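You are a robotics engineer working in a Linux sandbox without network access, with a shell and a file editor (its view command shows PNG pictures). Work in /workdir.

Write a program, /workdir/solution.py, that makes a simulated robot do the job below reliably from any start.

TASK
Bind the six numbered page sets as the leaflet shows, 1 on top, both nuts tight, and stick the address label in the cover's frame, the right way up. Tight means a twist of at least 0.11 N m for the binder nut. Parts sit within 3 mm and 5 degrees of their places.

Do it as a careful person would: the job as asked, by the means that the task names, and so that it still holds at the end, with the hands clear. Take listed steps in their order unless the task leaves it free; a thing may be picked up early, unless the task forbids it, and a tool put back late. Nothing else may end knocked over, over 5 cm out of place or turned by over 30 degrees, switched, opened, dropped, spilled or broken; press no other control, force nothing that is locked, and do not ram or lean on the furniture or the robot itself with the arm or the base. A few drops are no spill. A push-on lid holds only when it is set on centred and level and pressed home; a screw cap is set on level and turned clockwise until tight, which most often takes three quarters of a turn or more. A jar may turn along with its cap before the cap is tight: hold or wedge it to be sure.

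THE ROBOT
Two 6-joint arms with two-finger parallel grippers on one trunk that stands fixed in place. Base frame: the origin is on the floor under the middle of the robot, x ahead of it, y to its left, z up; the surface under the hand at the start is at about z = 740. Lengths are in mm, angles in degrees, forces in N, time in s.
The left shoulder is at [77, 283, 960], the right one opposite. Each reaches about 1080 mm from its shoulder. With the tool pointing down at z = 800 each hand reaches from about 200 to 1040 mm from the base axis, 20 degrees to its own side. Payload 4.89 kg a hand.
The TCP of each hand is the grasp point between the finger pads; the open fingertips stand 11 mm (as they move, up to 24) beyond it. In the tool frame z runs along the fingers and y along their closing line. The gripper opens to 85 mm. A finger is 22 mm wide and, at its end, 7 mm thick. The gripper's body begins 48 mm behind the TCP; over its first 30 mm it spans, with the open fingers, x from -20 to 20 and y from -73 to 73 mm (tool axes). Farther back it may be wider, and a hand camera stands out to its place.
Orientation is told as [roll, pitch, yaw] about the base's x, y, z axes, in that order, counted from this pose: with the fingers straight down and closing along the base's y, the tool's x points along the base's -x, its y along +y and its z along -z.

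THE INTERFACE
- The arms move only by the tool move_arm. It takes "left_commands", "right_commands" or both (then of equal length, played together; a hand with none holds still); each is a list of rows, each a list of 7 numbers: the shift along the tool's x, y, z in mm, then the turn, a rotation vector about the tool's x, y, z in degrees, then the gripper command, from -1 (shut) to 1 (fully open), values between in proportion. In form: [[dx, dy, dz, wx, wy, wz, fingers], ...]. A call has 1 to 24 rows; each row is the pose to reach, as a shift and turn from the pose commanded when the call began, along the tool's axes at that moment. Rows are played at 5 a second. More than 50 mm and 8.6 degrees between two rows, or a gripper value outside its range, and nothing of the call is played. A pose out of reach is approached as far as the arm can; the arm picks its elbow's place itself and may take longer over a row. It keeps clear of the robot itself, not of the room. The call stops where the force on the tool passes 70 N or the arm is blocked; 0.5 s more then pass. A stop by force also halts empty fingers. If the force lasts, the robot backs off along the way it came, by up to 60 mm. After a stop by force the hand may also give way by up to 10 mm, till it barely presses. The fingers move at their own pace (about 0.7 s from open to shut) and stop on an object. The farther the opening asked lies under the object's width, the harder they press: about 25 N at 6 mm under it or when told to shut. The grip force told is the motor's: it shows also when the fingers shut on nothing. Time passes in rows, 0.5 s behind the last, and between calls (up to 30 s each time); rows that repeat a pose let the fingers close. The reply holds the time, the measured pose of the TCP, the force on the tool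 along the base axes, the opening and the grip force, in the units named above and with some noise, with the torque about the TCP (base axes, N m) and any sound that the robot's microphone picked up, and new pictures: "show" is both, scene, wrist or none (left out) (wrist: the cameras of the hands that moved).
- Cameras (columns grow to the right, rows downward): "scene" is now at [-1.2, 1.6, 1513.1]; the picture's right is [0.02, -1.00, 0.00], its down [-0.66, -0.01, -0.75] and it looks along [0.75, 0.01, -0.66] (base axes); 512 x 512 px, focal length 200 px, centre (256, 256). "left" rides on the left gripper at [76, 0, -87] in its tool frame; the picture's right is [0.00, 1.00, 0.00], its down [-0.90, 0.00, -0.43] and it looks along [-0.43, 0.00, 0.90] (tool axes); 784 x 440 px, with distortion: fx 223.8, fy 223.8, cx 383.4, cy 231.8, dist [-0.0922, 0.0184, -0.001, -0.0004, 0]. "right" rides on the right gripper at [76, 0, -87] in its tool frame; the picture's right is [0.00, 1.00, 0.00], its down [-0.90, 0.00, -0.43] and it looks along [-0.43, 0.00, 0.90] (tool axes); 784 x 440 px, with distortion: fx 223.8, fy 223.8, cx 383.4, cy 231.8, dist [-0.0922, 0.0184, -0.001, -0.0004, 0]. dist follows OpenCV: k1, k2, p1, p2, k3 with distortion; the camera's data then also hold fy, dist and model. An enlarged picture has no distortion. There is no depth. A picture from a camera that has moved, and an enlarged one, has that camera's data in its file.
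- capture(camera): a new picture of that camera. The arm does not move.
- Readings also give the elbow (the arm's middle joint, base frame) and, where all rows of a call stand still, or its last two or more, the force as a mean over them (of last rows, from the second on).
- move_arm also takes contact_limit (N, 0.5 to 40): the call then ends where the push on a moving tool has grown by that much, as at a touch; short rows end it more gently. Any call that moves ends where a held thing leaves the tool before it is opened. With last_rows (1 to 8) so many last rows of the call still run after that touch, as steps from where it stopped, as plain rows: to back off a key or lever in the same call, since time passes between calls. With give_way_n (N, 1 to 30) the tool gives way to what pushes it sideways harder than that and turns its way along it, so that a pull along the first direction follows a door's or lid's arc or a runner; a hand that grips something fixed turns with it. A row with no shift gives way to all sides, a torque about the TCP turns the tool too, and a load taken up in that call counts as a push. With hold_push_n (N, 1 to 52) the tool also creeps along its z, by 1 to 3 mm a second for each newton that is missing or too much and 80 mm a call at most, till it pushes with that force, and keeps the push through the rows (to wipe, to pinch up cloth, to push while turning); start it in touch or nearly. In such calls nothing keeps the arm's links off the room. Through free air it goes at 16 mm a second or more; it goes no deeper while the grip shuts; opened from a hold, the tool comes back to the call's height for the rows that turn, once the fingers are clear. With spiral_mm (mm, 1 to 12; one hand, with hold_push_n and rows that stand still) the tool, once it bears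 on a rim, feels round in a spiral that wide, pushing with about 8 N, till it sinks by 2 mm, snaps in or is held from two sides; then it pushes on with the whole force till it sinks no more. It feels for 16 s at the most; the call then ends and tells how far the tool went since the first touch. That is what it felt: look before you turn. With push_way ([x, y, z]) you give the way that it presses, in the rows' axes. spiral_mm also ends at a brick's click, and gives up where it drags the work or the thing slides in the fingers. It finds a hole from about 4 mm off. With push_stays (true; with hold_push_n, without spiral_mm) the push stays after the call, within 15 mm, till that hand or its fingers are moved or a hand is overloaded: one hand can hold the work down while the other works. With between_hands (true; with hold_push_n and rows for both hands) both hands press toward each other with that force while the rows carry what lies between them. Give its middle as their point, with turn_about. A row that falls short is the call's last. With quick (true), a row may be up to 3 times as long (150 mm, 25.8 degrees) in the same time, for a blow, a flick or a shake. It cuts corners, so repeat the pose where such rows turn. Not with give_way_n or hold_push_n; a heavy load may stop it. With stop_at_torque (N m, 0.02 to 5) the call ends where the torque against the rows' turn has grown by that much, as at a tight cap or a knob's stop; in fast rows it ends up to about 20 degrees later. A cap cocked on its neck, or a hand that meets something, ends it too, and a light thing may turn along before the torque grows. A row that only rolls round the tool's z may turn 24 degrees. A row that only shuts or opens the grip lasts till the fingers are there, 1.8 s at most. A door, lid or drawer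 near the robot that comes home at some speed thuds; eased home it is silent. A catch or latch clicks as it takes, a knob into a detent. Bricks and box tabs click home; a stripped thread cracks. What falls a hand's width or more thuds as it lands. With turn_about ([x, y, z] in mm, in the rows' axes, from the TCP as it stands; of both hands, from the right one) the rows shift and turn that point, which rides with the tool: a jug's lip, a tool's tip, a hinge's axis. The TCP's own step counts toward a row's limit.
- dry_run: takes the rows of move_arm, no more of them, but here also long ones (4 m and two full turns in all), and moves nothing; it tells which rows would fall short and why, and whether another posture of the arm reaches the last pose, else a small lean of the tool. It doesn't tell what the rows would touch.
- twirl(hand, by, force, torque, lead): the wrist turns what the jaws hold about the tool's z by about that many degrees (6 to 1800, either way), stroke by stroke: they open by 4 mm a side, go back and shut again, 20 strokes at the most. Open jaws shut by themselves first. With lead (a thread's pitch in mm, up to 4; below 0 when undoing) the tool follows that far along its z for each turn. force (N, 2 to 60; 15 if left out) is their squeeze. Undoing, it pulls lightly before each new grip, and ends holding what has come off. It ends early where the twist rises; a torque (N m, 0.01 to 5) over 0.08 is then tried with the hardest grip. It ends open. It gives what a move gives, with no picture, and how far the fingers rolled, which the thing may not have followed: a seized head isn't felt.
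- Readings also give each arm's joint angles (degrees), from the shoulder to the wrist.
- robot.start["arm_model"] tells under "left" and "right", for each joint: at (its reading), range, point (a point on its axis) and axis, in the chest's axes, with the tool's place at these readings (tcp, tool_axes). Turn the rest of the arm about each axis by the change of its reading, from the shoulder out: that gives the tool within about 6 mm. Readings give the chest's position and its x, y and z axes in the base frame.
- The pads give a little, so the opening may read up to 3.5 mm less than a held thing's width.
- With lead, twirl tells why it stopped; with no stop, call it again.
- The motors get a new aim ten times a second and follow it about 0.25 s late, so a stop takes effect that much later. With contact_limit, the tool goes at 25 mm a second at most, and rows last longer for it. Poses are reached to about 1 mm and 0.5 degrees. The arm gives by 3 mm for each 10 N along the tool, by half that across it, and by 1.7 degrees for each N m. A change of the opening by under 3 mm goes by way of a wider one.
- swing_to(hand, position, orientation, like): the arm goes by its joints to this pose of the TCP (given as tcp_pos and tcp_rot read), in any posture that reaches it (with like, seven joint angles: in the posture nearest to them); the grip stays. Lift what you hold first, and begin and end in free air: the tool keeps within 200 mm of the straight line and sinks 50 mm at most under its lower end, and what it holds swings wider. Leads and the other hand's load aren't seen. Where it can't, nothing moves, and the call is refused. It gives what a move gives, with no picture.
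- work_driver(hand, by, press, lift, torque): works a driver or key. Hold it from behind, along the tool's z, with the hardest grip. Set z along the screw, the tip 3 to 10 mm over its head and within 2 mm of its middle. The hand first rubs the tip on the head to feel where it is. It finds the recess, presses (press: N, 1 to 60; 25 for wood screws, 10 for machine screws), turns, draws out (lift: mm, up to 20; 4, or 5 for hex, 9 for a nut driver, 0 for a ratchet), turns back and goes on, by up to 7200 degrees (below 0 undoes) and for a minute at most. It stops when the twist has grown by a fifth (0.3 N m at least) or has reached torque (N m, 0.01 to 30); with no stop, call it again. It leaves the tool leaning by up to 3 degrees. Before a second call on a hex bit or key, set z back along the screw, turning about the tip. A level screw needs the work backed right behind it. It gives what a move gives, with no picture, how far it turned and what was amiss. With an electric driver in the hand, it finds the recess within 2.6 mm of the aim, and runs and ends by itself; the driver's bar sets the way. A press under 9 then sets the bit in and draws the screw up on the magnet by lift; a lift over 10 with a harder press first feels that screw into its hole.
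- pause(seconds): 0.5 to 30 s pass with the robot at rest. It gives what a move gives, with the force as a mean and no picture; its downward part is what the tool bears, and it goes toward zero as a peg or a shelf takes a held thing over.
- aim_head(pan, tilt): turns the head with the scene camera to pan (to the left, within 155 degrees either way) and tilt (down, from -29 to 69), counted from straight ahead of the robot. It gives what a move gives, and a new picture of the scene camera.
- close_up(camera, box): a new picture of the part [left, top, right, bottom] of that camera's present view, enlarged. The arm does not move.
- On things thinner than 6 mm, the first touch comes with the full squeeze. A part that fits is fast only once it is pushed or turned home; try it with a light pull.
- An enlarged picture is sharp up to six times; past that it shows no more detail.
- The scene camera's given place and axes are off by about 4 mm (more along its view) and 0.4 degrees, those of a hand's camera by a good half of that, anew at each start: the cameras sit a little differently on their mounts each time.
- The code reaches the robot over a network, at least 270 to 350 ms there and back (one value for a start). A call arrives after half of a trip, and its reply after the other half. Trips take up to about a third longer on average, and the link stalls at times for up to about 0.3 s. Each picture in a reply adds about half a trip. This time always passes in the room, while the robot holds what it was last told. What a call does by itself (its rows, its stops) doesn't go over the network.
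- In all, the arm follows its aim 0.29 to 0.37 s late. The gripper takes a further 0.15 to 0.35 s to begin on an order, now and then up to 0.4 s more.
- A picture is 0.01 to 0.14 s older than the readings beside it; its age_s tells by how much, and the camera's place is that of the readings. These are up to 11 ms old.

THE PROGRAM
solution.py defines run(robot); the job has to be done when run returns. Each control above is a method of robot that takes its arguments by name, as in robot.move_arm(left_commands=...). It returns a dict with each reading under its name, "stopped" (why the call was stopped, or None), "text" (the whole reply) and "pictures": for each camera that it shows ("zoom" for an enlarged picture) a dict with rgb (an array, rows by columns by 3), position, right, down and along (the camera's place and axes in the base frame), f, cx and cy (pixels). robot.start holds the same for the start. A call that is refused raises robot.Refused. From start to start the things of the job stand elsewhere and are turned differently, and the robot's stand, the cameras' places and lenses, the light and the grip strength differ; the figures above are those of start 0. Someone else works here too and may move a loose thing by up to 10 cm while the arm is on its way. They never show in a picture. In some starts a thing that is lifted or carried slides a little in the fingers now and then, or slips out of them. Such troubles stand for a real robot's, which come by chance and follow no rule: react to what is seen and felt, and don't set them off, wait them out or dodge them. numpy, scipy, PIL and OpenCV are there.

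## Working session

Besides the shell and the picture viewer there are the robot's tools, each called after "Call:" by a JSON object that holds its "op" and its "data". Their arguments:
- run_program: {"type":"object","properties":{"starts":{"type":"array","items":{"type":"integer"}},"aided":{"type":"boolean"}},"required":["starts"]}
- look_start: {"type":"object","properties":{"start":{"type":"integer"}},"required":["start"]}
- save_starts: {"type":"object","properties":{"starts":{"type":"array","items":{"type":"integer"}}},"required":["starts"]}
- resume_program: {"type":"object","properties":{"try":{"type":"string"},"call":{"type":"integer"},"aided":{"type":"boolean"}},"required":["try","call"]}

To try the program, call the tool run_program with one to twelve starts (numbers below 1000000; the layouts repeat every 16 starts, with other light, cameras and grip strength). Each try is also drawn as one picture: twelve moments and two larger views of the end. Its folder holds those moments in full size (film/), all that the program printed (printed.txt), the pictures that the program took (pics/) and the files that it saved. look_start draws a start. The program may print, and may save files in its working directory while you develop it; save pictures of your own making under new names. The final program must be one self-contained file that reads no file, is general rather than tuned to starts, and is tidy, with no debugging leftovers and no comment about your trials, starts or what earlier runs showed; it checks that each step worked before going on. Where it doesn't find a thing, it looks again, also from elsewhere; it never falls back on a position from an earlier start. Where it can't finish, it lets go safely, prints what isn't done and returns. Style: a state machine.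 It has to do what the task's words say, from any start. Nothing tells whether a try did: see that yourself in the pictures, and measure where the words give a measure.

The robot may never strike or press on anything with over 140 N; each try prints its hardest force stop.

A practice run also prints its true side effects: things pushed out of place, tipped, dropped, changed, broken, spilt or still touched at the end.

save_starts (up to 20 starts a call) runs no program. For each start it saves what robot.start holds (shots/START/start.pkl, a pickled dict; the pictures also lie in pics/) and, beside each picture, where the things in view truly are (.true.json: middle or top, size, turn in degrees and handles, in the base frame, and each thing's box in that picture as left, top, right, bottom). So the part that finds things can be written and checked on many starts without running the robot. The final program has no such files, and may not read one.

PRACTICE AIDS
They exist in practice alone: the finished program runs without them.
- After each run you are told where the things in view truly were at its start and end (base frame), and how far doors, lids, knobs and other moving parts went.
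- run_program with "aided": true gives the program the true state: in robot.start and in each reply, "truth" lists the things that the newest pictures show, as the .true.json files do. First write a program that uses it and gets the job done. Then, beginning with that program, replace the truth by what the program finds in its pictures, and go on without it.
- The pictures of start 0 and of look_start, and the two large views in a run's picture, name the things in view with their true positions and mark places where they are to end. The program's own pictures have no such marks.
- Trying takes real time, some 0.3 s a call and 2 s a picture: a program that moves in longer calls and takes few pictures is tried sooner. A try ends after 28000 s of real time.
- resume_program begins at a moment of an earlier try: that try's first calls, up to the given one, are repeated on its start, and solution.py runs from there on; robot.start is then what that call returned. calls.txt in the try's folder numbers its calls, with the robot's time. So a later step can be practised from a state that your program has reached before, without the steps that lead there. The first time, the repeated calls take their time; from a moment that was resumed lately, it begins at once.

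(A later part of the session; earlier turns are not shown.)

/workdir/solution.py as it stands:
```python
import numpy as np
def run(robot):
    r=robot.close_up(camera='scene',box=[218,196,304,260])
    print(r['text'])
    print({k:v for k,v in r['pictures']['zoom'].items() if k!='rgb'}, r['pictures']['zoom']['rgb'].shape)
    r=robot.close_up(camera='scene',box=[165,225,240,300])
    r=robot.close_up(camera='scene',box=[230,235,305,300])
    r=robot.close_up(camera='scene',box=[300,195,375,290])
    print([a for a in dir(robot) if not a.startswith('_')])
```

Call:
{"op": "run_program", "data": {"starts": [3], "aided": true}}

```text
start 3: the program ran to its end; ended at 2 s after 4 calls; force stops 0; side effects: none; picture: runs/002_start3/film.png
truly, at the start (base frame, mm): red page set middle [755.0, 290.0, 839.0], turned -90.0 degrees; orange page set middle [857.0, 290.0, 851.0], turned -90.0 degrees; yellow page set middle [687.0, 290.0, 831.0], turned -90.0 degrees; green page set middle [823.0, 290.0, 847.0], turned -90.0 degrees; blue page set middle [721.0, 290.0, 835.0], turned -90.0 degrees; purple page set middle [789.0, 290.0, 843.0], turned -90.0 degrees; front cover middle [891.0, 290.0, 846.0], turned -90.0 degrees; address label middle [869.0, -389.0, 815.0], turned -84.0 degrees; clamp bar middle [921.0, -261.0, 744.0], turned -22.0 degrees; binder nut middle [721.0, -178.0, 746.0], turned 172.0 degrees; binder nut middle [788.0, -243.0, 746.0], turned 129.0 degrees; post binder middle [810.0, 0.0, 818.0], turned -90.0 degrees
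truly, at the end (base frame, mm): red page set middle [755.0, 290.0, 839.0], turned -90.0 degrees; orange page set middle [857.0, 290.0, 851.0], turned -90.0 degrees; yellow page set middle [687.0, 290.0, 831.0], turned -90.0 degrees; green page set middle [823.0, 290.0, 847.0], turned -90.0 degrees; blue page set middle [721.0, 290.0, 835.0], turned -90.0 degrees; purple page set middle [789.0, 290.0, 843.0], turned -90.0 degrees; front cover middle [891.0, 290.0, 846.0], turned -90.0 degrees; address label middle [869.0, -389.0, 815.0], turned -84.0 degrees; clamp bar middle [921.0, -261.0, 744.0], turned -22.0 degrees; binder nut middle [721.0, -178.0, 746.0], turned 172.0 degrees; binder nut middle [788.0, -243.0, 746.0], turned 129.0 degrees; post binder middle [810.0, 0.0, 818.0], turned -90.0 degrees
5.95 times; it has an f, cx and cy of its own
{'position': array([9.0000e-01, 5.5000e+00, 1.5181e+03]), 'right': array([ 0.063, -0.998,  0.   ]), 'down': array([-0.6182, -0.039 , -0.785 ]), 'along': array([ 0.7835,  0.0494, -0.6195]), 'f': 1294.0, 'cx': 226.2, 'cy': 422.7, 'age_s': 0.127} (512, 512, 3)
['Refused', 'start']
```

```bash
cd /workdir && ls -R runs/002_start3; cat runs/002_start3/calls.txt
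```

```text
runs/002_start3:
calls.txt
film
film.png
pics
printed.txt
solution.py

runs/002_start3/film:
00_0s.png
01_0s.png
02_0s.png
03_0s.png
04_0s.png
05_0s.png
06_2s.png
07_2s.png
08_2s.png
09_2s.png
10_2s.png
11_2s.png

runs/002_start3/pics:
000_left.json
000_left.png
000_right.json
000_right.png
000_scene.json
000_scene.png
001_zoom.json
001_zoom.png
002_zoom.json
002_zoom.png
003_zoom.json
003_zoom.png
004_zoom.json
004_zoom.png
1 0.2 s close_up
2 0.7 s close_up
3 1.2 s close_up
4 1.7 s close_up
```

View /workdir/runs/002_start3/pics/001_zoom.png

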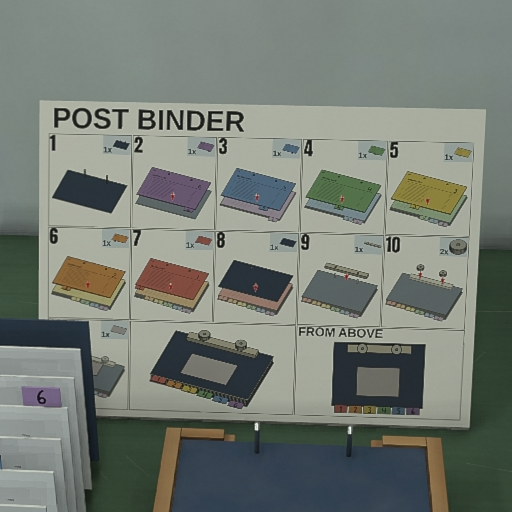

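View /workdir/runs/002_start3/pics/002_zoom.png

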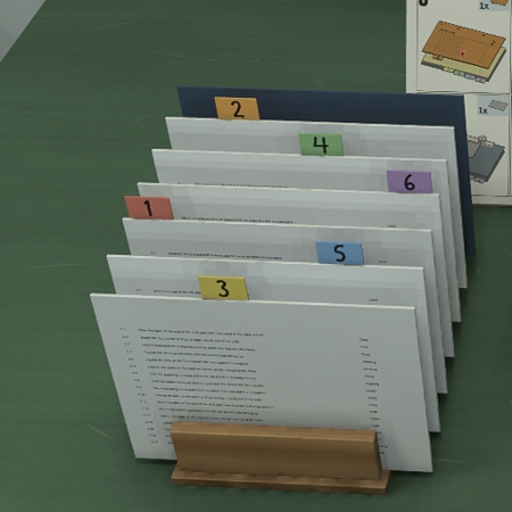

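View /workdir/runs/002_start3/pics/003_zoom.png

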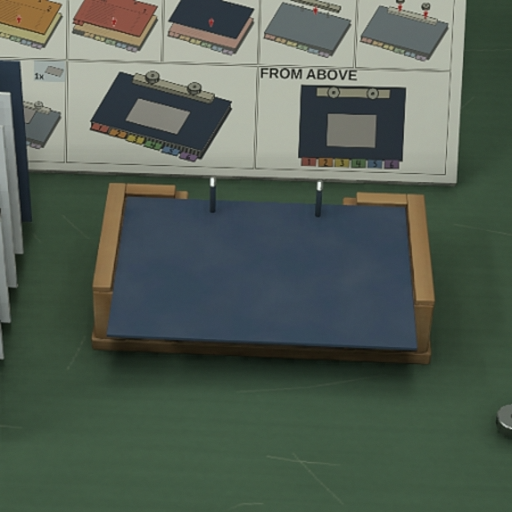

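View /workdir/runs/002_start3/film.png

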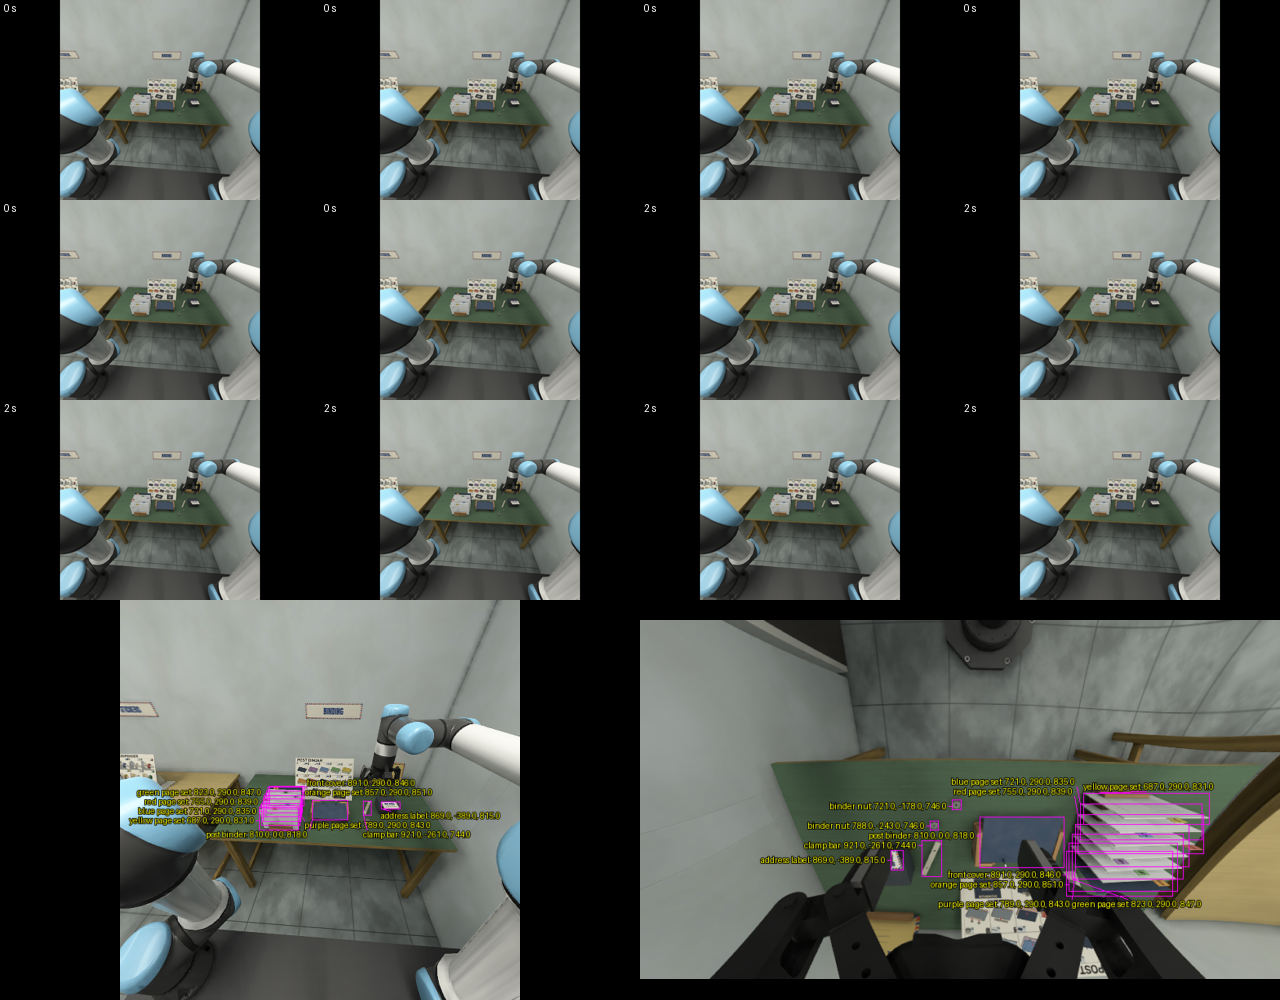

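```bash
mkdir -p /workdir/dev && cd /workdir/dev && cat > lib.py <<'EOF'
import numpy as np, cv2, math
from scipy.spatial.transform import Rotation as Rot
R0=np.diag([-1.,1.,-1.])
def rpy(r,p,y): return Rot.from_euler('xyz',[r,p,y],degrees=True).as_matrix()@R0
def to_rpy(R): return Rot.from_matrix(R@R0).as_euler('xyz',degrees=True)
def rot(axis,deg):
    a=np.array(axis,float); return Rot.from_rotvec(a/np.linalg.norm(a)*math.radians(deg)).as_matrix()
X,Y,Z=np.eye(3)
def V(*a): return np.array(a,float)
class Bot:
    def __init__(s,robot):
        s.r=robot; s.last=robot.start; s.cmd={}; s.grip={}
        for h in('left','right'):
            s.cmd[h]=s.pose(h); s.grip[h]=1.0 if s.last[h+'_width']>80 else (-1.0 if s.last[h+'_finger_force']>3 else s.last[h+'_width']/42.5-1)
    def pose(s,h): return np.array(s.last[h+'_tcp_pos'],float),rpy(*s.last[h+'_tcp_rot'])
    def say(s,h,tag=''):
        l=s.last
        print(tag,'t',l['time'],h,l[h+'_tcp_pos'],l[h+'_tcp_rot'],'F',l[h+'_contact_force'],'T',l[h+'_ft_torque'],'w',l[h+'_width'],l[h+'_finger_force'],'J',l[h+'_joint angles'],l['stopped'])
    def go(s,h,p=None,R=None,mm=None,step=45,deg=8,hold=0,**kw):
        p0,Rs=s.cmd[h]
        p=p0 if p is None else np.array(p,float); R=Rs if R is None else R
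        if mm is not None: s.grip[h]=mm/42.5-1
        rv=Rot.from_matrix(Rs.T@R).as_rotvec()
        n=max(1,math.ceil(np.linalg.norm(p-p0)/step),math.ceil(math.degrees(np.linalg.norm(rv))/deg))
        poses=[(p0+(p-p0)*k/n,Rs@Rot.from_rotvec(rv*k/n).as_matrix()) for k in range(1,n+1)]+[(p,R)]*hold
        return s.play(h,poses,**kw)
    def play(s,h,poses,**kw):
        for i in range(0,len(poses),24):
            p0,Rs=s.cmd[h]
            rows=[list(Rs.T@(q-p0))+list(np.degrees(Rot.from_matrix(Rs.T@Q).as_rotvec()))+[s.grip[h]] for q,Q in poses[i:i+24]]
            rows=[[float(v) for v in r] for r in rows]
            s.last=s.r.move_arm(**{h+'_commands':rows},**kw)
            s.cmd[h]=poses[i:i+24][-1]
            if s.last['stopped']:
                s.cmd[h]=s.pose(h); print('STOP',s.last['stopped']); break
        return s.last
    def swing(s,h,p,R,like=None):
        kw={} if like is None else {'like':list(like)}
        s.last=s.r.swing_to(hand=h,position=[float(v) for v in p],orientation=[float(v) for v in to_rpy(R)],**kw)
        s.cmd[h]=(np.array(p,float),R); return s.last
    def cap(s,c):
        s.lastpic=s.r.capture(camera=c); return s.lastpic['pictures'][c]
    def zoom(s,c,box):
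        return s.r.close_up(camera=c,box=[int(round(b)) for b in box])['pictures']['zoom']
    def look(s,c,pt,half=60,pic=None):
        pic=pic or s.cap(c)
        u,v=project(pic,pt)
        H,W=pic['rgb'].shape[:2]
        hx=half*W/H
        u=min(max(u,hx),W-hx); v=min(max(v,half),H-half)
        return s.zoom(c,[u-hx,v-half,u+hx,v+half])
def project(pic,P):
    d=np.asarray(P,float)-pic['position']
    z=d@np.array(pic['along']); x=d@np.array(pic['right'])/z; y=d@np.array(pic['down'])/z
    if pic.get('dist') is not None:
        k1,k2,p1,p2,k3=pic['dist']; r2=x*x+y*y; g=1+k1*r2+k2*r2*r2+k3*r2**3
        x,y=x*g+2*p1*x*y+p2*(r2+2*x*x),y*g+p1*(r2+2*y*y)+2*p2*x*y
    return np.stack([pic['cx']+pic['f']*x,pic['cy']+pic.get('fy',pic['f'])*y],-1)
def truth(d,name):
    return [t for t in d['truth'] if name in t['name']]
EOF
cat > e1.py <<'EOF'
def run(robot):
    b=Bot(robot)
    print(robot.start['truth'])
    b.go('right',[760,0,930],rpy(0,0,0)); b.say('right')
    p=b.cap('right')
    b.look('right',[870,0,810],60,p)
    b.go('right',[830,0,900],rpy(0,20,0)); b.say('right')
    p=b.cap('right')
    b.look('right',[870,40,810],37,p)
    # leaflet
    b.go('right',[880,0,960],rpy(0,-30,0)); b.say('right')
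    p=b.cap('right')
    b.go('right',[800,-389,900],rpy(0,0,0)); b.say('right')
    p=b.cap('right')
    b.look('right',[869,-389,815],90,p)
    b.go('right',[720,-389,810],rpy(0,-60,0)); b.say('right')
    p=b.cap('right')
    b.look('right',[869,-389,800],90,p)
    b.go('right',[720,-389,920],rpy(0,-30,0)); b.say('right')
    b.go('right',[721,-178,920],rpy(0,0,0)); b.say('right')
    b.go('right',[700,-178,800],rpy(0,0,0)); b.say('right')
    p=b.cap('right')
    b.look('right',[721,-178,750],37,p)
    b.go('right',[890,-261,920],rpy(0,0,0)); b.say('right')
    b.go('right',[890,-261,860],rpy(0,0,0)); b.say('right')
    p=b.cap('right')
    b.look('right',[921,-261,750],70,p)
EOF
cat lib.py e1.py > ../solution.py
```

```text
(no output)
```

Call:
{"op": "run_program", "data": {"starts": [3], "aided": true}}

```text
start 3: the program ran to its end; ended at 32 s after 23 calls; force stops 0; side effects: none; picture: runs/003_start3/film.png
truly, at the start (base frame, mm): red page set middle [755.0, 290.0, 839.0], turned -90.0 degrees; orange page set middle [857.0, 290.0, 851.0], turned -90.0 degrees; yellow page set middle [687.0, 290.0, 831.0], turned -90.0 degrees; green page set middle [823.0, 290.0, 847.0], turned -90.0 degrees; blue page set middle [721.0, 290.0, 835.0], turned -90.0 degrees; purple page set middle [789.0, 290.0, 843.0], turned -90.0 degrees; front cover middle [891.0, 290.0, 846.0], turned -90.0 degrees; address label middle [869.0, -389.0, 815.0], turned -84.0 degrees; clamp bar middle [921.0, -261.0, 744.0], turned -22.0 degrees; binder nut middle [721.0, -178.0, 746.0], turned 172.0 degrees; binder nut middle [788.0, -243.0, 746.0], turned 129.0 degrees; post binder middle [810.0, 0.0, 818.0], turned -90.0 degrees
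truly, at the end (base frame, mm): red page set middle [755.0, 290.0, 839.0], turned -90.0 degrees; orange page set middle [857.0, 290.0, 851.0], turned -90.0 degrees; yellow page set middle [687.0, 290.0, 831.0], turned -90.0 degrees; green page set middle [823.0, 290.0, 847.0], turned -90.0 degrees; blue page set middle [721.0, 290.0, 835.0], turned -90.0 degrees; purple page set middle [789.0, 290.0, 843.0], turned -90.0 degrees; front cover middle [891.0, 290.0, 846.0], turned -90.0 degrees; address label middle [869.0, -389.0, 815.0], turned -84.0 degrees; clamp bar middle [921.0, -261.0, 744.0], turned -22.0 degrees; binder nut middle [721.0, -178.0, 746.0], turned 172.0 degrees; binder nut middle [788.0, -243.0, 746.0], turned 129.0 degrees; label feeder middle [918.0, -384.0, 777.0], turned -84.0 degrees; post binder middle [810.0, 0.0, 818.0], turned -90.0 degrees; leaflet middle [1085.0, 50.0, 873.0], turned -90.0 degrees
 [210.0, 166.0, 2.0], 'yaw': -90.0, 'tilt': 92, 'foot_top_z': [760.0, 926.0]}, {'name': 'front cover', 'centre': [891.0, 290.0, 846.0], 'size': [214.0, 148.0, 2.0], 'yaw': -90.0, 'tilt': 92, 'foot_top_z': [772.0, 920.0]}, {'name': 'address label', 'centre': [869.0, -389.0, 815.0], 'size': [100.0, 68.0, 0.0], 'yaw': -84.0, 'tilt': 0, 'foot_top_z': [815.0, 816.0]}, {'name': 'clamp bar', 'centre': [921.0, -261.0, 744.0], 'size': [150.0, 18.0, 9.0], 'yaw': -22.0, 'tilt': 0, 'foot_top_z': [740.0, 749.0]}, {'name': 'binder nut', 'centre': [721.0, -178.0, 746.0], 'size': [24.0, 24.0, 13.0], 'yaw': 172.0, 'tilt': 0, 'foot_top_z': [740.0, 753.0]}, {'name': 'binder nut', 'centre': [788.0, -243.0, 746.0], 'size': [24.0, 24.0, 13.0], 'yaw': 129.0, 'tilt': 0, 'foot_top_z': [740.0, 753.0]}, {'name': 'post binder', 'centre': [810.0, 0.0, 818.0], 'size': [214.0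, 152.0, 36.0], 'yaw': -90.0, 'tilt': 0, 'foot_top_z': [800.0, 836.0]}]
 t 3.3 right [759.2, -0.3, 930.0] [0.0, 0.0, 0.0] F [0.0, -0.2, 0.3] T [-0.01, -0.01, -0.01] w 85.3 0.0 J [21.5, 48.5, 0.0, 51.7, 100.2, 90.0, 21.6] None
 t 5.9 right [802.7, -1.2, 912.3] [0.2, 12.3, -0.1] F [-0.6, -0.9, 0.8] T [0.02, -0.07, -0.02] w 85.3 0.0 J [19.2, 74.7, 0.0, 1.2, 64.3, 85.8, 18.8] None
 t 10.2 right [845.2, -1.8, 978.0] [0.0, -37.7, 0.1] F [-0.2, -0.8, -0.8] T [-0.02, 0.0, -0.01] w 85.3 0.1 J [23.1, 45.8, 0.0, 66.0, 147.2, 103.8, 18.6] None
 t 14.3 right [772.4, -388.5, 905.6] [0.0, -7.8, -0.2] F [0.2, 1.0, -0.8] T [-0.02, -0.01, -0.01] w 85.3 0.1 J [-8.7, 31.9, 0.0, 86.9, 126.5, 88.8, -8.4] None
 t 17.9 right [705.4, -388.1, 807.0] [0.3, -67.7, -0.4] F [0.0, 0.4, -0.1] T [-0.04, -0.02, 0.0] w 85.3 0.0 J [-14.1, 55.8, 0.0, 122.7, 245.6, 77.0, -5.3] None
 t 21.5 right [691.8, -389.3, 915.7] [0.0, -37.5, 0.2] F [0.4, -0.8, 0.9] T [0.02, 0.01, 0.0] w 85.3 0.1 J [-12.4, 20.4, 0.0, 122.1, 179.3, 82.4, -10.0] None
 t 24.3 right [691.6, -179.0, 913.9] [0.0, -7.6, -0.2] F [0.1, 0.8, -0.3] T [0.03, -0.01, 0.02] w 85.3 0.0 J [10.0, 27.2, 0.0, 93.0, 127.7, 91.4, 10.1] None
 t 26.7 right [686.3, -178.4, 795.7] [0.0, -7.7, -0.2] F [0.2, 0.6, -0.3] T [-0.01, -0.01, -0.01] w 85.3 0.0 J [10.1, 36.5, 0.0, 98.9, 142.9, 91.4, 10.2] None
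 t 29.8 right [859.6, -263.0, 938.1] [0.0, -7.6, -0.2] F [-0.1, -0.9, -0.2] T [0.01, 0.01, -0.07] w 85.3 0.1 J [1.7, 43.8, 0.0, 61.2, 112.6, 90.2, 1.9] None
 t 31.1 right [867.9, -264.5, 879.5] [0.0, -7.6, -0.2] F [-0.3, -0.5, 0.2] T [0.01, 0.02, 0.03] w 85.3 0.1 J [1.6, 47.7, 0.0, 63.1, 118.5, 90.2, 1.7] None
```

```bash
cd /workdir && ls runs/003_start3/pics/*.png; cat > dev/mont.py <<'EOF'
import sys
from PIL import Image, ImageDraw
def mont(files,out,cols=2,scale=1.0):
    ims=[Image.open(f).convert('RGB') for f in files]
    ims=[i.resize((int(i.width*scale),int(i.height*scale)),Image.LANCZOS) for i in ims]
    w=max(i.width for i in ims);h=max(i.height for i in ims)
    rows=(len(ims)+cols-1)//cols
    W=Image.new('RGB',(w*cols,h*rows))
    for k,i in enumerate(ims):
        ImageDraw.Draw(i).text((3,3),files[k].split('/')[-1],fill=(255,255,0))
        W.paste(i,((k%cols)*w,(k//cols)*h))
    W.save(out)
if __name__=='__main__':
    mont(sys.argv[4:],sys.argv[1],int(sys.argv[2]),float(sys.argv[3]))
EOF
python3 dev/mont.py pics/m.png 2 1 $(ls runs/003_start3/pics/0*_{right,zoom}.png | sort | sed -n 2,7p); python3 dev/mont.py pics/m2.png 2 1 $(ls runs/003_start3/pics/0*_{right,zoom}.png | sort | sed -n 8,14p)
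```

```text
runs/003_start3/pics/000_left.png
runs/003_start3/pics/000_right.png
runs/003_start3/pics/000_scene.png
runs/003_start3/pics/002_right.png
runs/003_start3/pics/003_zoom.png
runs/003_start3/pics/006_right.png
runs/003_start3/pics/007_zoom.png
runs/003_start3/pics/009_right.png
runs/003_start3/pics/012_right.png
runs/003_start3/pics/013_zoom.png
runs/003_start3/pics/015_right.png
runs/003_start3/pics/016_zoom.png
runs/003_start3/pics/022_right.png
runs/003_start3/pics/023_zoom.png
runs/003_start3/pics/026_right.png
runs/003_start3/pics/027_zoom.png
```

View /workdir/pics/m.png

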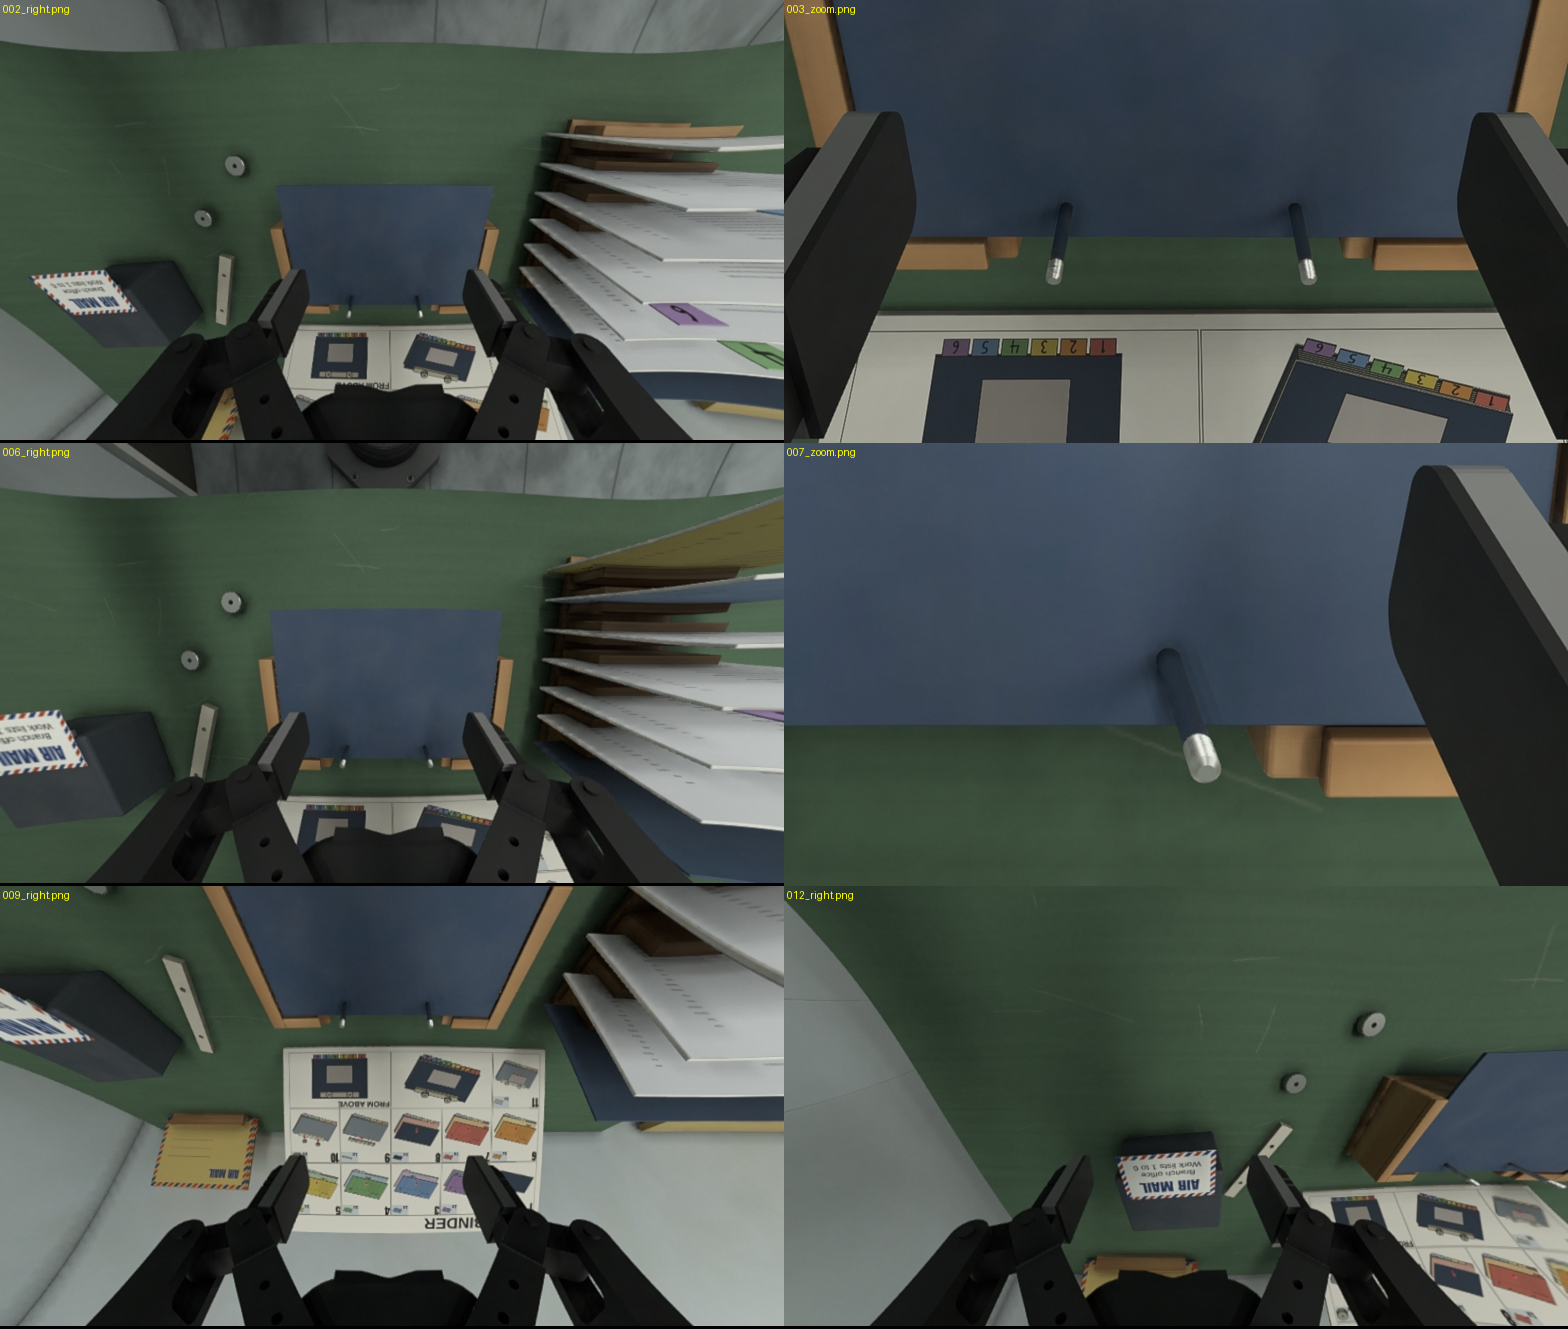

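View /workdir/pics/m2.png

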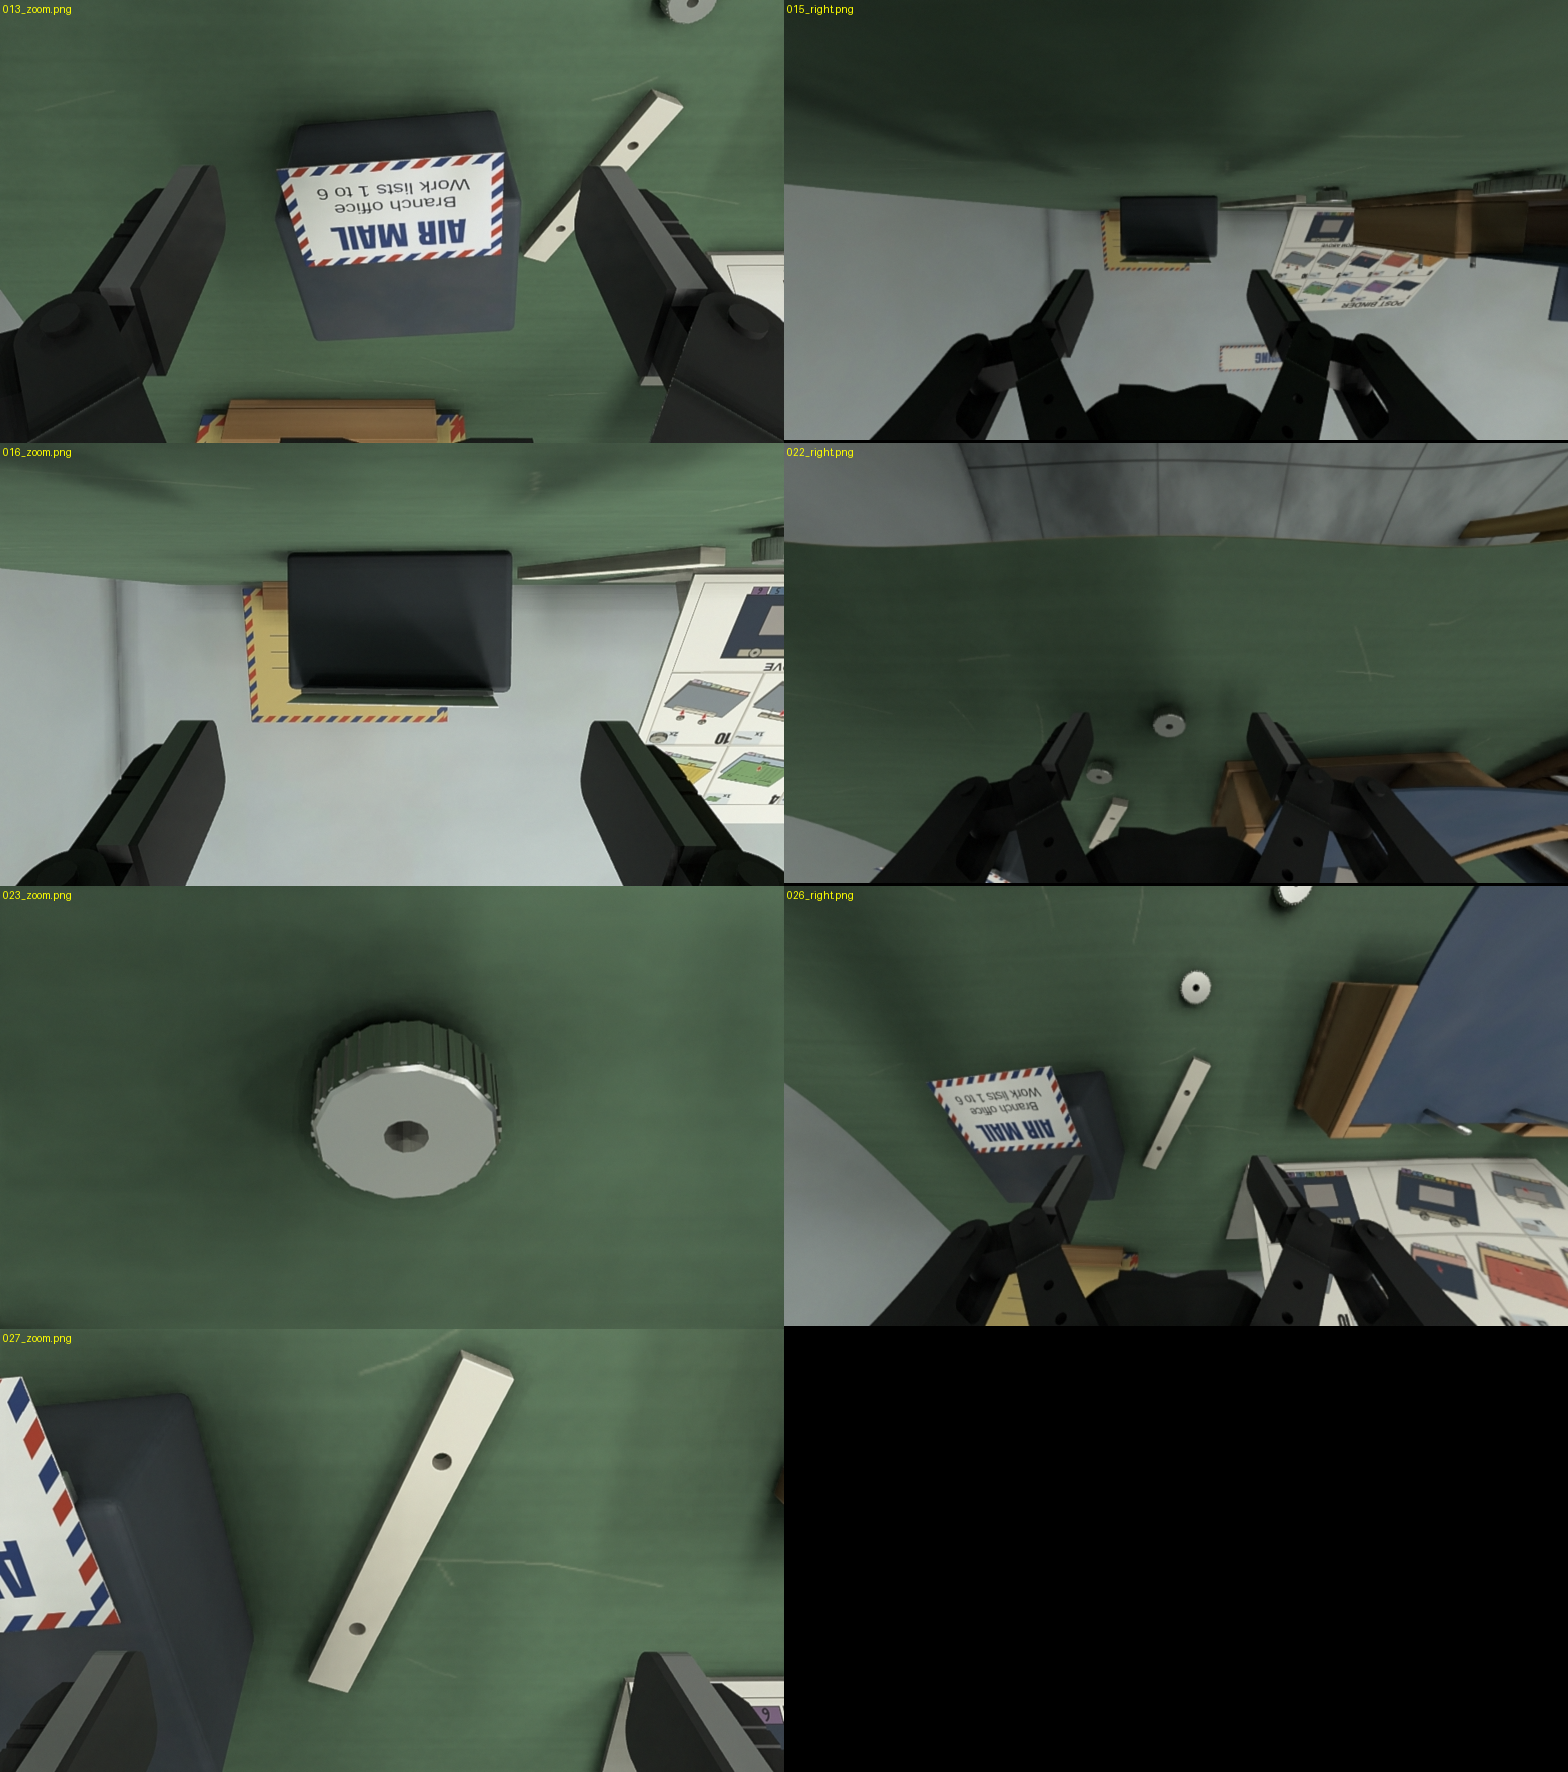

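```bash
cd /workdir/dev && cat > kin.py <<'EOF'
import numpy as np, pickle, json, math
from lib import *
from PIL import Image
class Kin:
    def __init__(s,start,h):
        m=start['arm_model'][h]; s.at=np.array(m['at']); s.rng=np.array(m['range'],float)
        C=np.array(start['chest position']); 
        s.pt=np.array(m['point'])+C; s.ax=np.array(m['axis']); s.tcp=np.array(m['tcp'])+C; s.R=np.array(m['tool_axes']).T
    def fk(s,q,full=False):
        R=np.eye(3); t=np.zeros(3); P=[];A=[]
        for i in range(7):
            P.append(R@s.pt[i]+t); A.append(R@s.ax[i])
            if i==2: continue
            Q=Rot.from_rotvec(s.ax[i]/np.linalg.norm(s.ax[i])*math.radians(q[i]-s.at[i])).as_matrix()
            t=R@(s.pt[i]-Q@s.pt[i])+t; R=R@Q
        if full: return R@s.tcp+t,R@s.R,np.array(P),np.array(A)
        return R@s.tcp+t,R@s.R
    def ik(s,p,R,q0=None,it=100):
        q=np.array(s.at if q0 is None else q0,float)
        for k in range(it):
            t,Q,P,A=s.fk(q,True)
            e=np.r_[p-t,200*Rot.from_matrix(R@Q.T).as_rotvec()]
            if np.linalg.norm(e)<0.05: break
            J=np.vstack([np.cross(A,t-P).T,200*A.T])
            dq=np.degrees(np.linalg.solve(J.T@J+30*np.eye(7),J.T@e))
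            dq*=min(1,15/np.abs(dq).max())
            q=np.clip(q+dq,s.rng[:,0],s.rng[:,1])
        return q,np.linalg.norm(e)
def load(f):
    p=json.load(open(f.replace('.png','.json'))); 
    for k in('position','right','down','along'): p[k]=np.array(p[k])
    p['rgb']=np.array(Image.open(f).convert('RGB')); return p
def ray(pic,uv):
    uv=np.asarray(uv,float)
    x=(uv[...,0]-pic['cx'])/pic['f']; y=(uv[...,1]-pic['cy'])/pic.get('fy',pic['f'])
    if pic.get('dist') is not None:
        k1,k2,p1,p2,k3=pic['dist']; xd,yd=x,y
        for _ in range(30):
            r2=x*x+y*y; g=1+k1*r2+k2*r2*r2+k3*r2**3
            x,y=(xd-2*p1*x*y-p2*(r2+2*x*x))/g,(yd-p1*(r2+2*y*y)-2*p2*x*y)/g
    return x[...,None]*pic['right']+y[...,None]*pic['down']+pic['along']
def onz(pic,uv,z):
    d=ray(pic,uv); return pic['position']+d*((z-pic['position'][2])/d[...,2])[...,None]
def tri(obs):
    A=np.zeros((3,3));b=np.zeros(3)
    for pic,uv in obs:
        d=ray(pic,uv); d/=np.linalg.norm(d); M=np.eye(3)-np.outer(d,d); A+=M; b+=M@pic['position']
    return np.linalg.solve(A,b)
EOF
python3 -c "
from kin import *
np.set_printoptions(precision=1,suppress=True)
st=pickle.load(open('../shots/3/start.pkl','rb'))
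K={h:Kin(st,h) for h in('left','right')}
print(K['right'].fk([-14.1, 55.8, 0.0, 122.7, 245.6, 77.0, -5.3],True))
d='../runs/003_start3/pics/'
a=load(d+'002_right.png'); z=load(d+'003_zoom.png'); z2=load(d+'007_zoom.png')
print('edge',onz(a,[390,42],740))
print('postbase',onz(z,[1066-784,208],802),onz(z,[1295-784,208],802),onz(z2,[1168-784,658-443],802))
print('posttop',onz(z,[1054-784,279],836),onz(z,[1309-784,279],836),onz(z2,[1206-784,773-443],836))
print('dia',onz(z2,[1191-784,773-443],836),onz(z2,[1222-784,773-443],836))
print('back',onz(z,[400,237],802),'near',onz(a,[277,186],802),onz(a,[493,186],802))
z3=load(d+'027_zoom.png')
print('bar',onz(z3,[442,1461-1329],749),onz(z3,[357,1629-1329],749),onz(z3,[432,1461-1329],749),onz(z3,[452,1461-1329],749))
z4=load(d+'023_zoom.png')
print('nut',onz(z4,[384,1135-886],753),onz(z4,[429,1135-886],753),onz(z4,[312,1135-886],753),onz(z4,[501,1135-886],753))
for h in K:
  for p in [(876,40,830),(876,-40,830),(926,60,830),(926,140,830),(876,10,830),(926,-10,830),(926,-60,830),(1001,58,746),(931,-78,746),(956,-254,746)]:
    print(h,p,[round(K[h].ik(np.array(p,float),rpy(0,-t,0))[1],1) for t in(0,10,20,30,40)])
"

```

```text
(array([ 705.2, -387.8,  807.6]), array([[-0.4,  0. ,  0.9],
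       [ 0. ,  1. , -0. ],
       [-0.9,  0. , -0.4]]), array([[  60. , -420. ,  960.3],
       [  93.6, -286.1,  960.3],
       [  93.6, -286.1,  960.3],
       [ 402.6, -498.8, 1199.2],
       [ 412.6, -501.3,  807.3],
       [ 443.5, -378.1,  807.2],
       [ 573.8, -387.7,  861.5]]), array([[ 0. ,  0. ,  1. ],
       [ 0.2,  1. ,  0. ],
       [ 0. ,  0. ,  0. ],
       [ 0.2,  1. ,  0. ],
       [-0.2, -1. ,  0. ],
       [-0.4,  0.1, -0.9],
       [ 0.9, -0. , -0.4]]))
edge [600.7   6.9 740. ]
postbase [876.  -39.2 802. ] [875.9  42.3 802. ] [874.6  42.2 802. ]
posttop [874.4 -38.5 836. ] [874.3  42.  836. ] [874.4  42.  836. ]
dia [874.4  39.7 836. ] [874.4  44.6 836. ]
back [889.6   2.9 802. ] near [ 735.5 -105.4  802. ] [735.4 109.1 802. ]
bar [ 885.1 -243.5  749. ] [ 960.2 -274.2  749. ] [ 885.1 -246.9  749. ] [ 885.1 -240.1  749. ]
nut [ 723.2 -179.1  753. ] [ 723.2 -173.3  753. ] [ 723.2 -188.4  753. ] [ 723.3 -164.1  753. ]
left (876, 40, 830) [np.float64(0.0), np.float64(0.0), np.float64(0.0), np.float64(0.0), np.float64(0.0)]
left (876, -40, 830) [np.float64(196.1), np.float64(0.0), np.float64(0.0), np.float64(0.0), np.float64(0.0)]
left (926, 60, 830) [np.float64(152.5), np.float64(0.0), np.float64(0.0), np.float64(0.0), np.float64(0.0)]
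left (926, 140, 830) [np.float64(0.0), np.float64(0.0), np.float64(0.0), np.float64(0.0), np.float64(0.0)]
left (876, 10, 830) [np.float64(0.0), np.float64(0.0), np.float64(0.0), np.float64(0.0), np.float64(0.0)]
left (926, -10, 830) [np.float64(370.2), np.float64(15.4), np.float64(0.0), np.float64(0.0), np.float64(0.0)]
left (926, -60, 830) [np.float64(724.8), np.float64(284.4), np.float64(0.0), np.float64(0.0), np.float64(0.0)]
left (1001, 58, 746) [np.float64(707.4), np.float64(339.4), np.float64(21.0), np.float64(0.0), np.float64(0.0)]
left (931, -78, 746) [np.float64(705.4), np.float64(329.7), np.float64(47.4), np.float64(0.0), np.float64(0.0)]
left (956, -254, 746) [np.float64(742.2), np.float64(701.6), np.float64(660.7), np.float64(541.4), np.float64(483.5)]
right (876, 40, 830) [np.float64(139.1), np.float64(0.0), np.float64(0.0), np.float64(0.0), np.float64(0.0)]
right (876, -40, 830) [np.float64(0.0), np.float64(0.0), np.float64(0.0), np.float64(0.0), np.float64(0.0)]
right (926, 60, 830) [np.float64(725.2), np.float64(289.4), np.float64(0.0), np.float64(0.0), np.float64(0.0)]
right (926, 140, 830) [np.float64(735.6), np.float64(580.0), np.float64(269.6), np.float64(187.0), np.float64(0.0)]
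right (876, 10, 830) [np.float64(59.7), np.float64(0.0), np.float64(0.0), np.float64(0.0), np.float64(0.0)]
right (926, -10, 830) [np.float64(325.5), np.float64(6.0), np.float64(0.0), np.float64(0.0), np.float64(0.0)]
right (926, -60, 830) [np.float64(151.5), np.float64(0.0), np.float64(0.0), np.float64(0.0), np.float64(0.0)]
right (1001, 58, 746) [np.float64(721.9), np.float64(586.9), np.float64(376.4), np.float64(311.1), np.float64(72.8)]
right (931, -78, 746) [np.float64(33.5), np.float64(0.0), np.float64(0.0), np.float64(0.0), np.float64(0.0)]
right (956, -254, 746) [np.float64(0.0), np.float64(0.0), np.float64(0.0), np.float64(0.0), np.float64(0.0)]
```

```bash
cd /workdir/dev && python3 - <<'EOF'
import re
s=open('lib.py').read()
s=s.replace("""        p0,Rs=s.cmd[h]
        p=p0 if p is None""","""        p0,Rs=s.cmd[h]=s.pose(h)
        p=p0 if p is None""")
s=s.replace("""            p0,Rs=s.cmd[h]
            rows=""","""            p0,Rs=s.pose(h)
            rows=""")
s=s.replace("""        for i in range(0,len(poses),24):""","""        for i in range(0,len(poses),24):""")
s=s.replace("    def cap(s,c):","""    def wait(s,t=0.5):
        s.last=s.r.pause(seconds=t); return s.last
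    def fingers(s,h,mm):
        s.grip[h]=mm/42.5-1
        s.last=s.r.move_arm(**{h+'_commands':[[0,0,0,0,0,0,s.grip[h]]]*2}); return s.last
    def tr(s,name):
        print([(t['name'],t['centre'],t['yaw'],t['tilt'],t['foot_top_z']) for t in s.lastpic.get('truth',[]) if name in t['name']])
    def cap(s,c):""")
open('lib.py','w').write(s)
EOF
python3 -c "
from kin import *
np.set_printoptions(precision=0,suppress=True,linewidth=150)
st=pickle.load(open('../shots/3/start.pkl','rb'))
K={h:Kin(st,h) for h in('left','right')}
k=K['left']
for yaw in (90,-90):
 for by in (100,0,-200):
  for t in (0,10,20,30):
    q=k.at
    for a in np.linspace(0,90-t,8):
        q,e=k.ik(V(750,by,830),rot(Y,-a)@rpy(0,0,yaw),q)
    print(yaw,by,t,q,round(e,1),k.fk(q,True)[2][3:6].tolist().__repr__()[:0],k.fk(q,True)[2][4],k.fk(q,True)[2][5])
"

```

```text
90 100 0 [ 21.  71.   0.  89. 250. 111.  90.] 0.0  [554. 218. 730.] [508. 100. 730.]
90 100 10 [ 21.  65.   0.  95. 239. 111.  94.] 0.0  [541. 225. 774.] [494. 107. 774.]
90 100 20 [ 21.  58.   0.  99. 227. 110.  97.] 0.0  [534. 232. 820.] [489. 113. 820.]
90 100 30 [ 20.  53.   0. 101. 212. 107. 100.] 0.0  [535. 237. 866.] [491. 118. 866.]
90 0 0 [ 31.  75.   0.  76. 241. 121.  90.] 0.0  [573. 109. 730.] [508.   0. 730.]
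90 0 10 [ 30.  68.   0.  83. 230. 120.  96.] 0.0  [559. 120. 774.] [494.  10. 774.]
90 0 20 [ 30.  62.   0.  88. 217. 118. 101.] 0.0  [552. 129. 821.] [489.  19. 821.]
90 0 30 [ 29.  56.   0.  90. 203. 115. 106.] 0.0  [554. 138. 868.] [492.  27. 868.]
90 -200 0 [ 44.  92.   0.  31. 213. 134.  90.] 0.0  [ 596. -109.  730.] [ 508. -200.  730.]
90 -200 10 [ 44.  83.   0.  45. 204. 133.  99.] 0.0  [583. -92. 775.] [ 495. -184.  775.]
90 -200 20 [ 43.  75.   0.  53. 192. 130. 108.] 0.0  [577. -77. 823.] [ 490. -169.  823.]
90 -200 30 [ 42.  70.   0.  57. 179. 126. 115.] 0.0  [581. -65. 872.] [ 495. -158.  872.]
-90 100 0 [ 21.  71.   0.  89. 250. 111. -90.] 0.0  [554. 218. 730.] [508. 100. 730.]
-90 100 10 [ 21.  65.   0.  95. 239. 111. -86.] 0.0  [541. 225. 774.] [494. 107. 774.]
-90 100 20 [ 21.  58.   0.  99. 227. 110. -83.] 0.0  [534. 232. 820.] [489. 113. 820.]
-90 100 30 [ 20.  53.   0. 101. 212. 107. -80.] 0.0  [535. 237. 866.] [491. 118. 866.]
-90 0 0 [ 31.  75.   0.  76. 241. 121. -90.] 0.0  [573. 109. 730.] [508.   0. 730.]
-90 0 10 [ 30.  68.   0.  83. 230. 120. -84.] 0.0  [559. 120. 774.] [494.  10. 774.]
-90 0 20 [ 30.  62.   0.  88. 217. 118. -79.] 0.0  [552. 129. 821.] [489.  19. 821.]
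-90 0 30 [ 29.  56.   0.  90. 203. 115. -74.] 0.0  [554. 138. 868.] [492.  27. 868.]
-90 -200 0 [ 44.  92.   0.  31. 213. 134. -90.] 0.0  [ 596. -109.  730.] [ 508. -200.  730.]
-90 -200 10 [ 44.  83.   0.  45. 204. 133. -81.] 0.0  [583. -92. 775.] [ 495. -184.  775.]
-90 -200 20 [ 43.  75.   0.  53. 192. 130. -72.] 0.0  [577. -77. 823.] [ 490. -169.  823.]
-90 -200 30 [ 42.  70.   0.  57. 179. 126. -65.] 0.0  [581. -65. 872.] [ 495. -158.  872.]
```

```bash
cd /workdir/dev && cat > e2.py <<'EOF'
def run(robot):
    b=Bot(robot)
    L='left';Rr='right'
    b.go(L,[700,290,1050],rpy(0,0,90)); b.say(L)
    b.wait(0.5); b.say(L)
    b.wait(0.5); b.say(L)
    b.go(L,[789,290,990],rpy(0,0,90),mm=85); b.say(L)
    p=b.cap(L); b.tr('purple')
    b.look(L,[789,290,850],110,p)
    b.go(Rr,[770,60,860],rpy(50,0,0)@np.eye(3),mm=85) if False else None
    b.go(L,[789,290,960],mm=14); b.say(L)
    p=b.cap(L)
    b.go(L,[789,290,905],step=15); b.say(L)
    p=b.cap(L)
    b.look(L,[789,290,890],80,p)
    b.fingers(L,0); b.say(L)
    p=b.cap(L); b.tr('purple')
    b.look(L,[789,290,890],80,p)
    b.go(L,[789,290,965],step=15); b.say(L)
    p=b.cap(L); b.tr('purple')
    b.go(L,[789,290,1085],step=30); b.say(L)
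    p=b.cap(L); b.tr('purple')
    b.go(L,[750,150,1050],rot(Y,-70)@rpy(0,0,90)); b.say(L)
    p=b.cap(L); b.tr('purple')
    b.go(Rr,[800,-250,1050],rpy(0,0,0))
    b.go(L,[750,0,910]); b.say(L)
    p=b.cap(L); b.tr('purple')
    b.look(L,[830,0,870],110,p)
    b.go(Rr,[830,-80,980],rot(X,25)@rot(Y,-15)@rpy(0,0,-90)); b.say(Rr)
    p=b.cap(Rr); b.tr('purple')
    b.look(Rr,[876,0,860],80,p)
    p=b.cap('scene')
    b.look('scene',[800,0,860],43,p)
EOF
cat lib.py e2.py > ../solution.py
```

```text
(no output)
```

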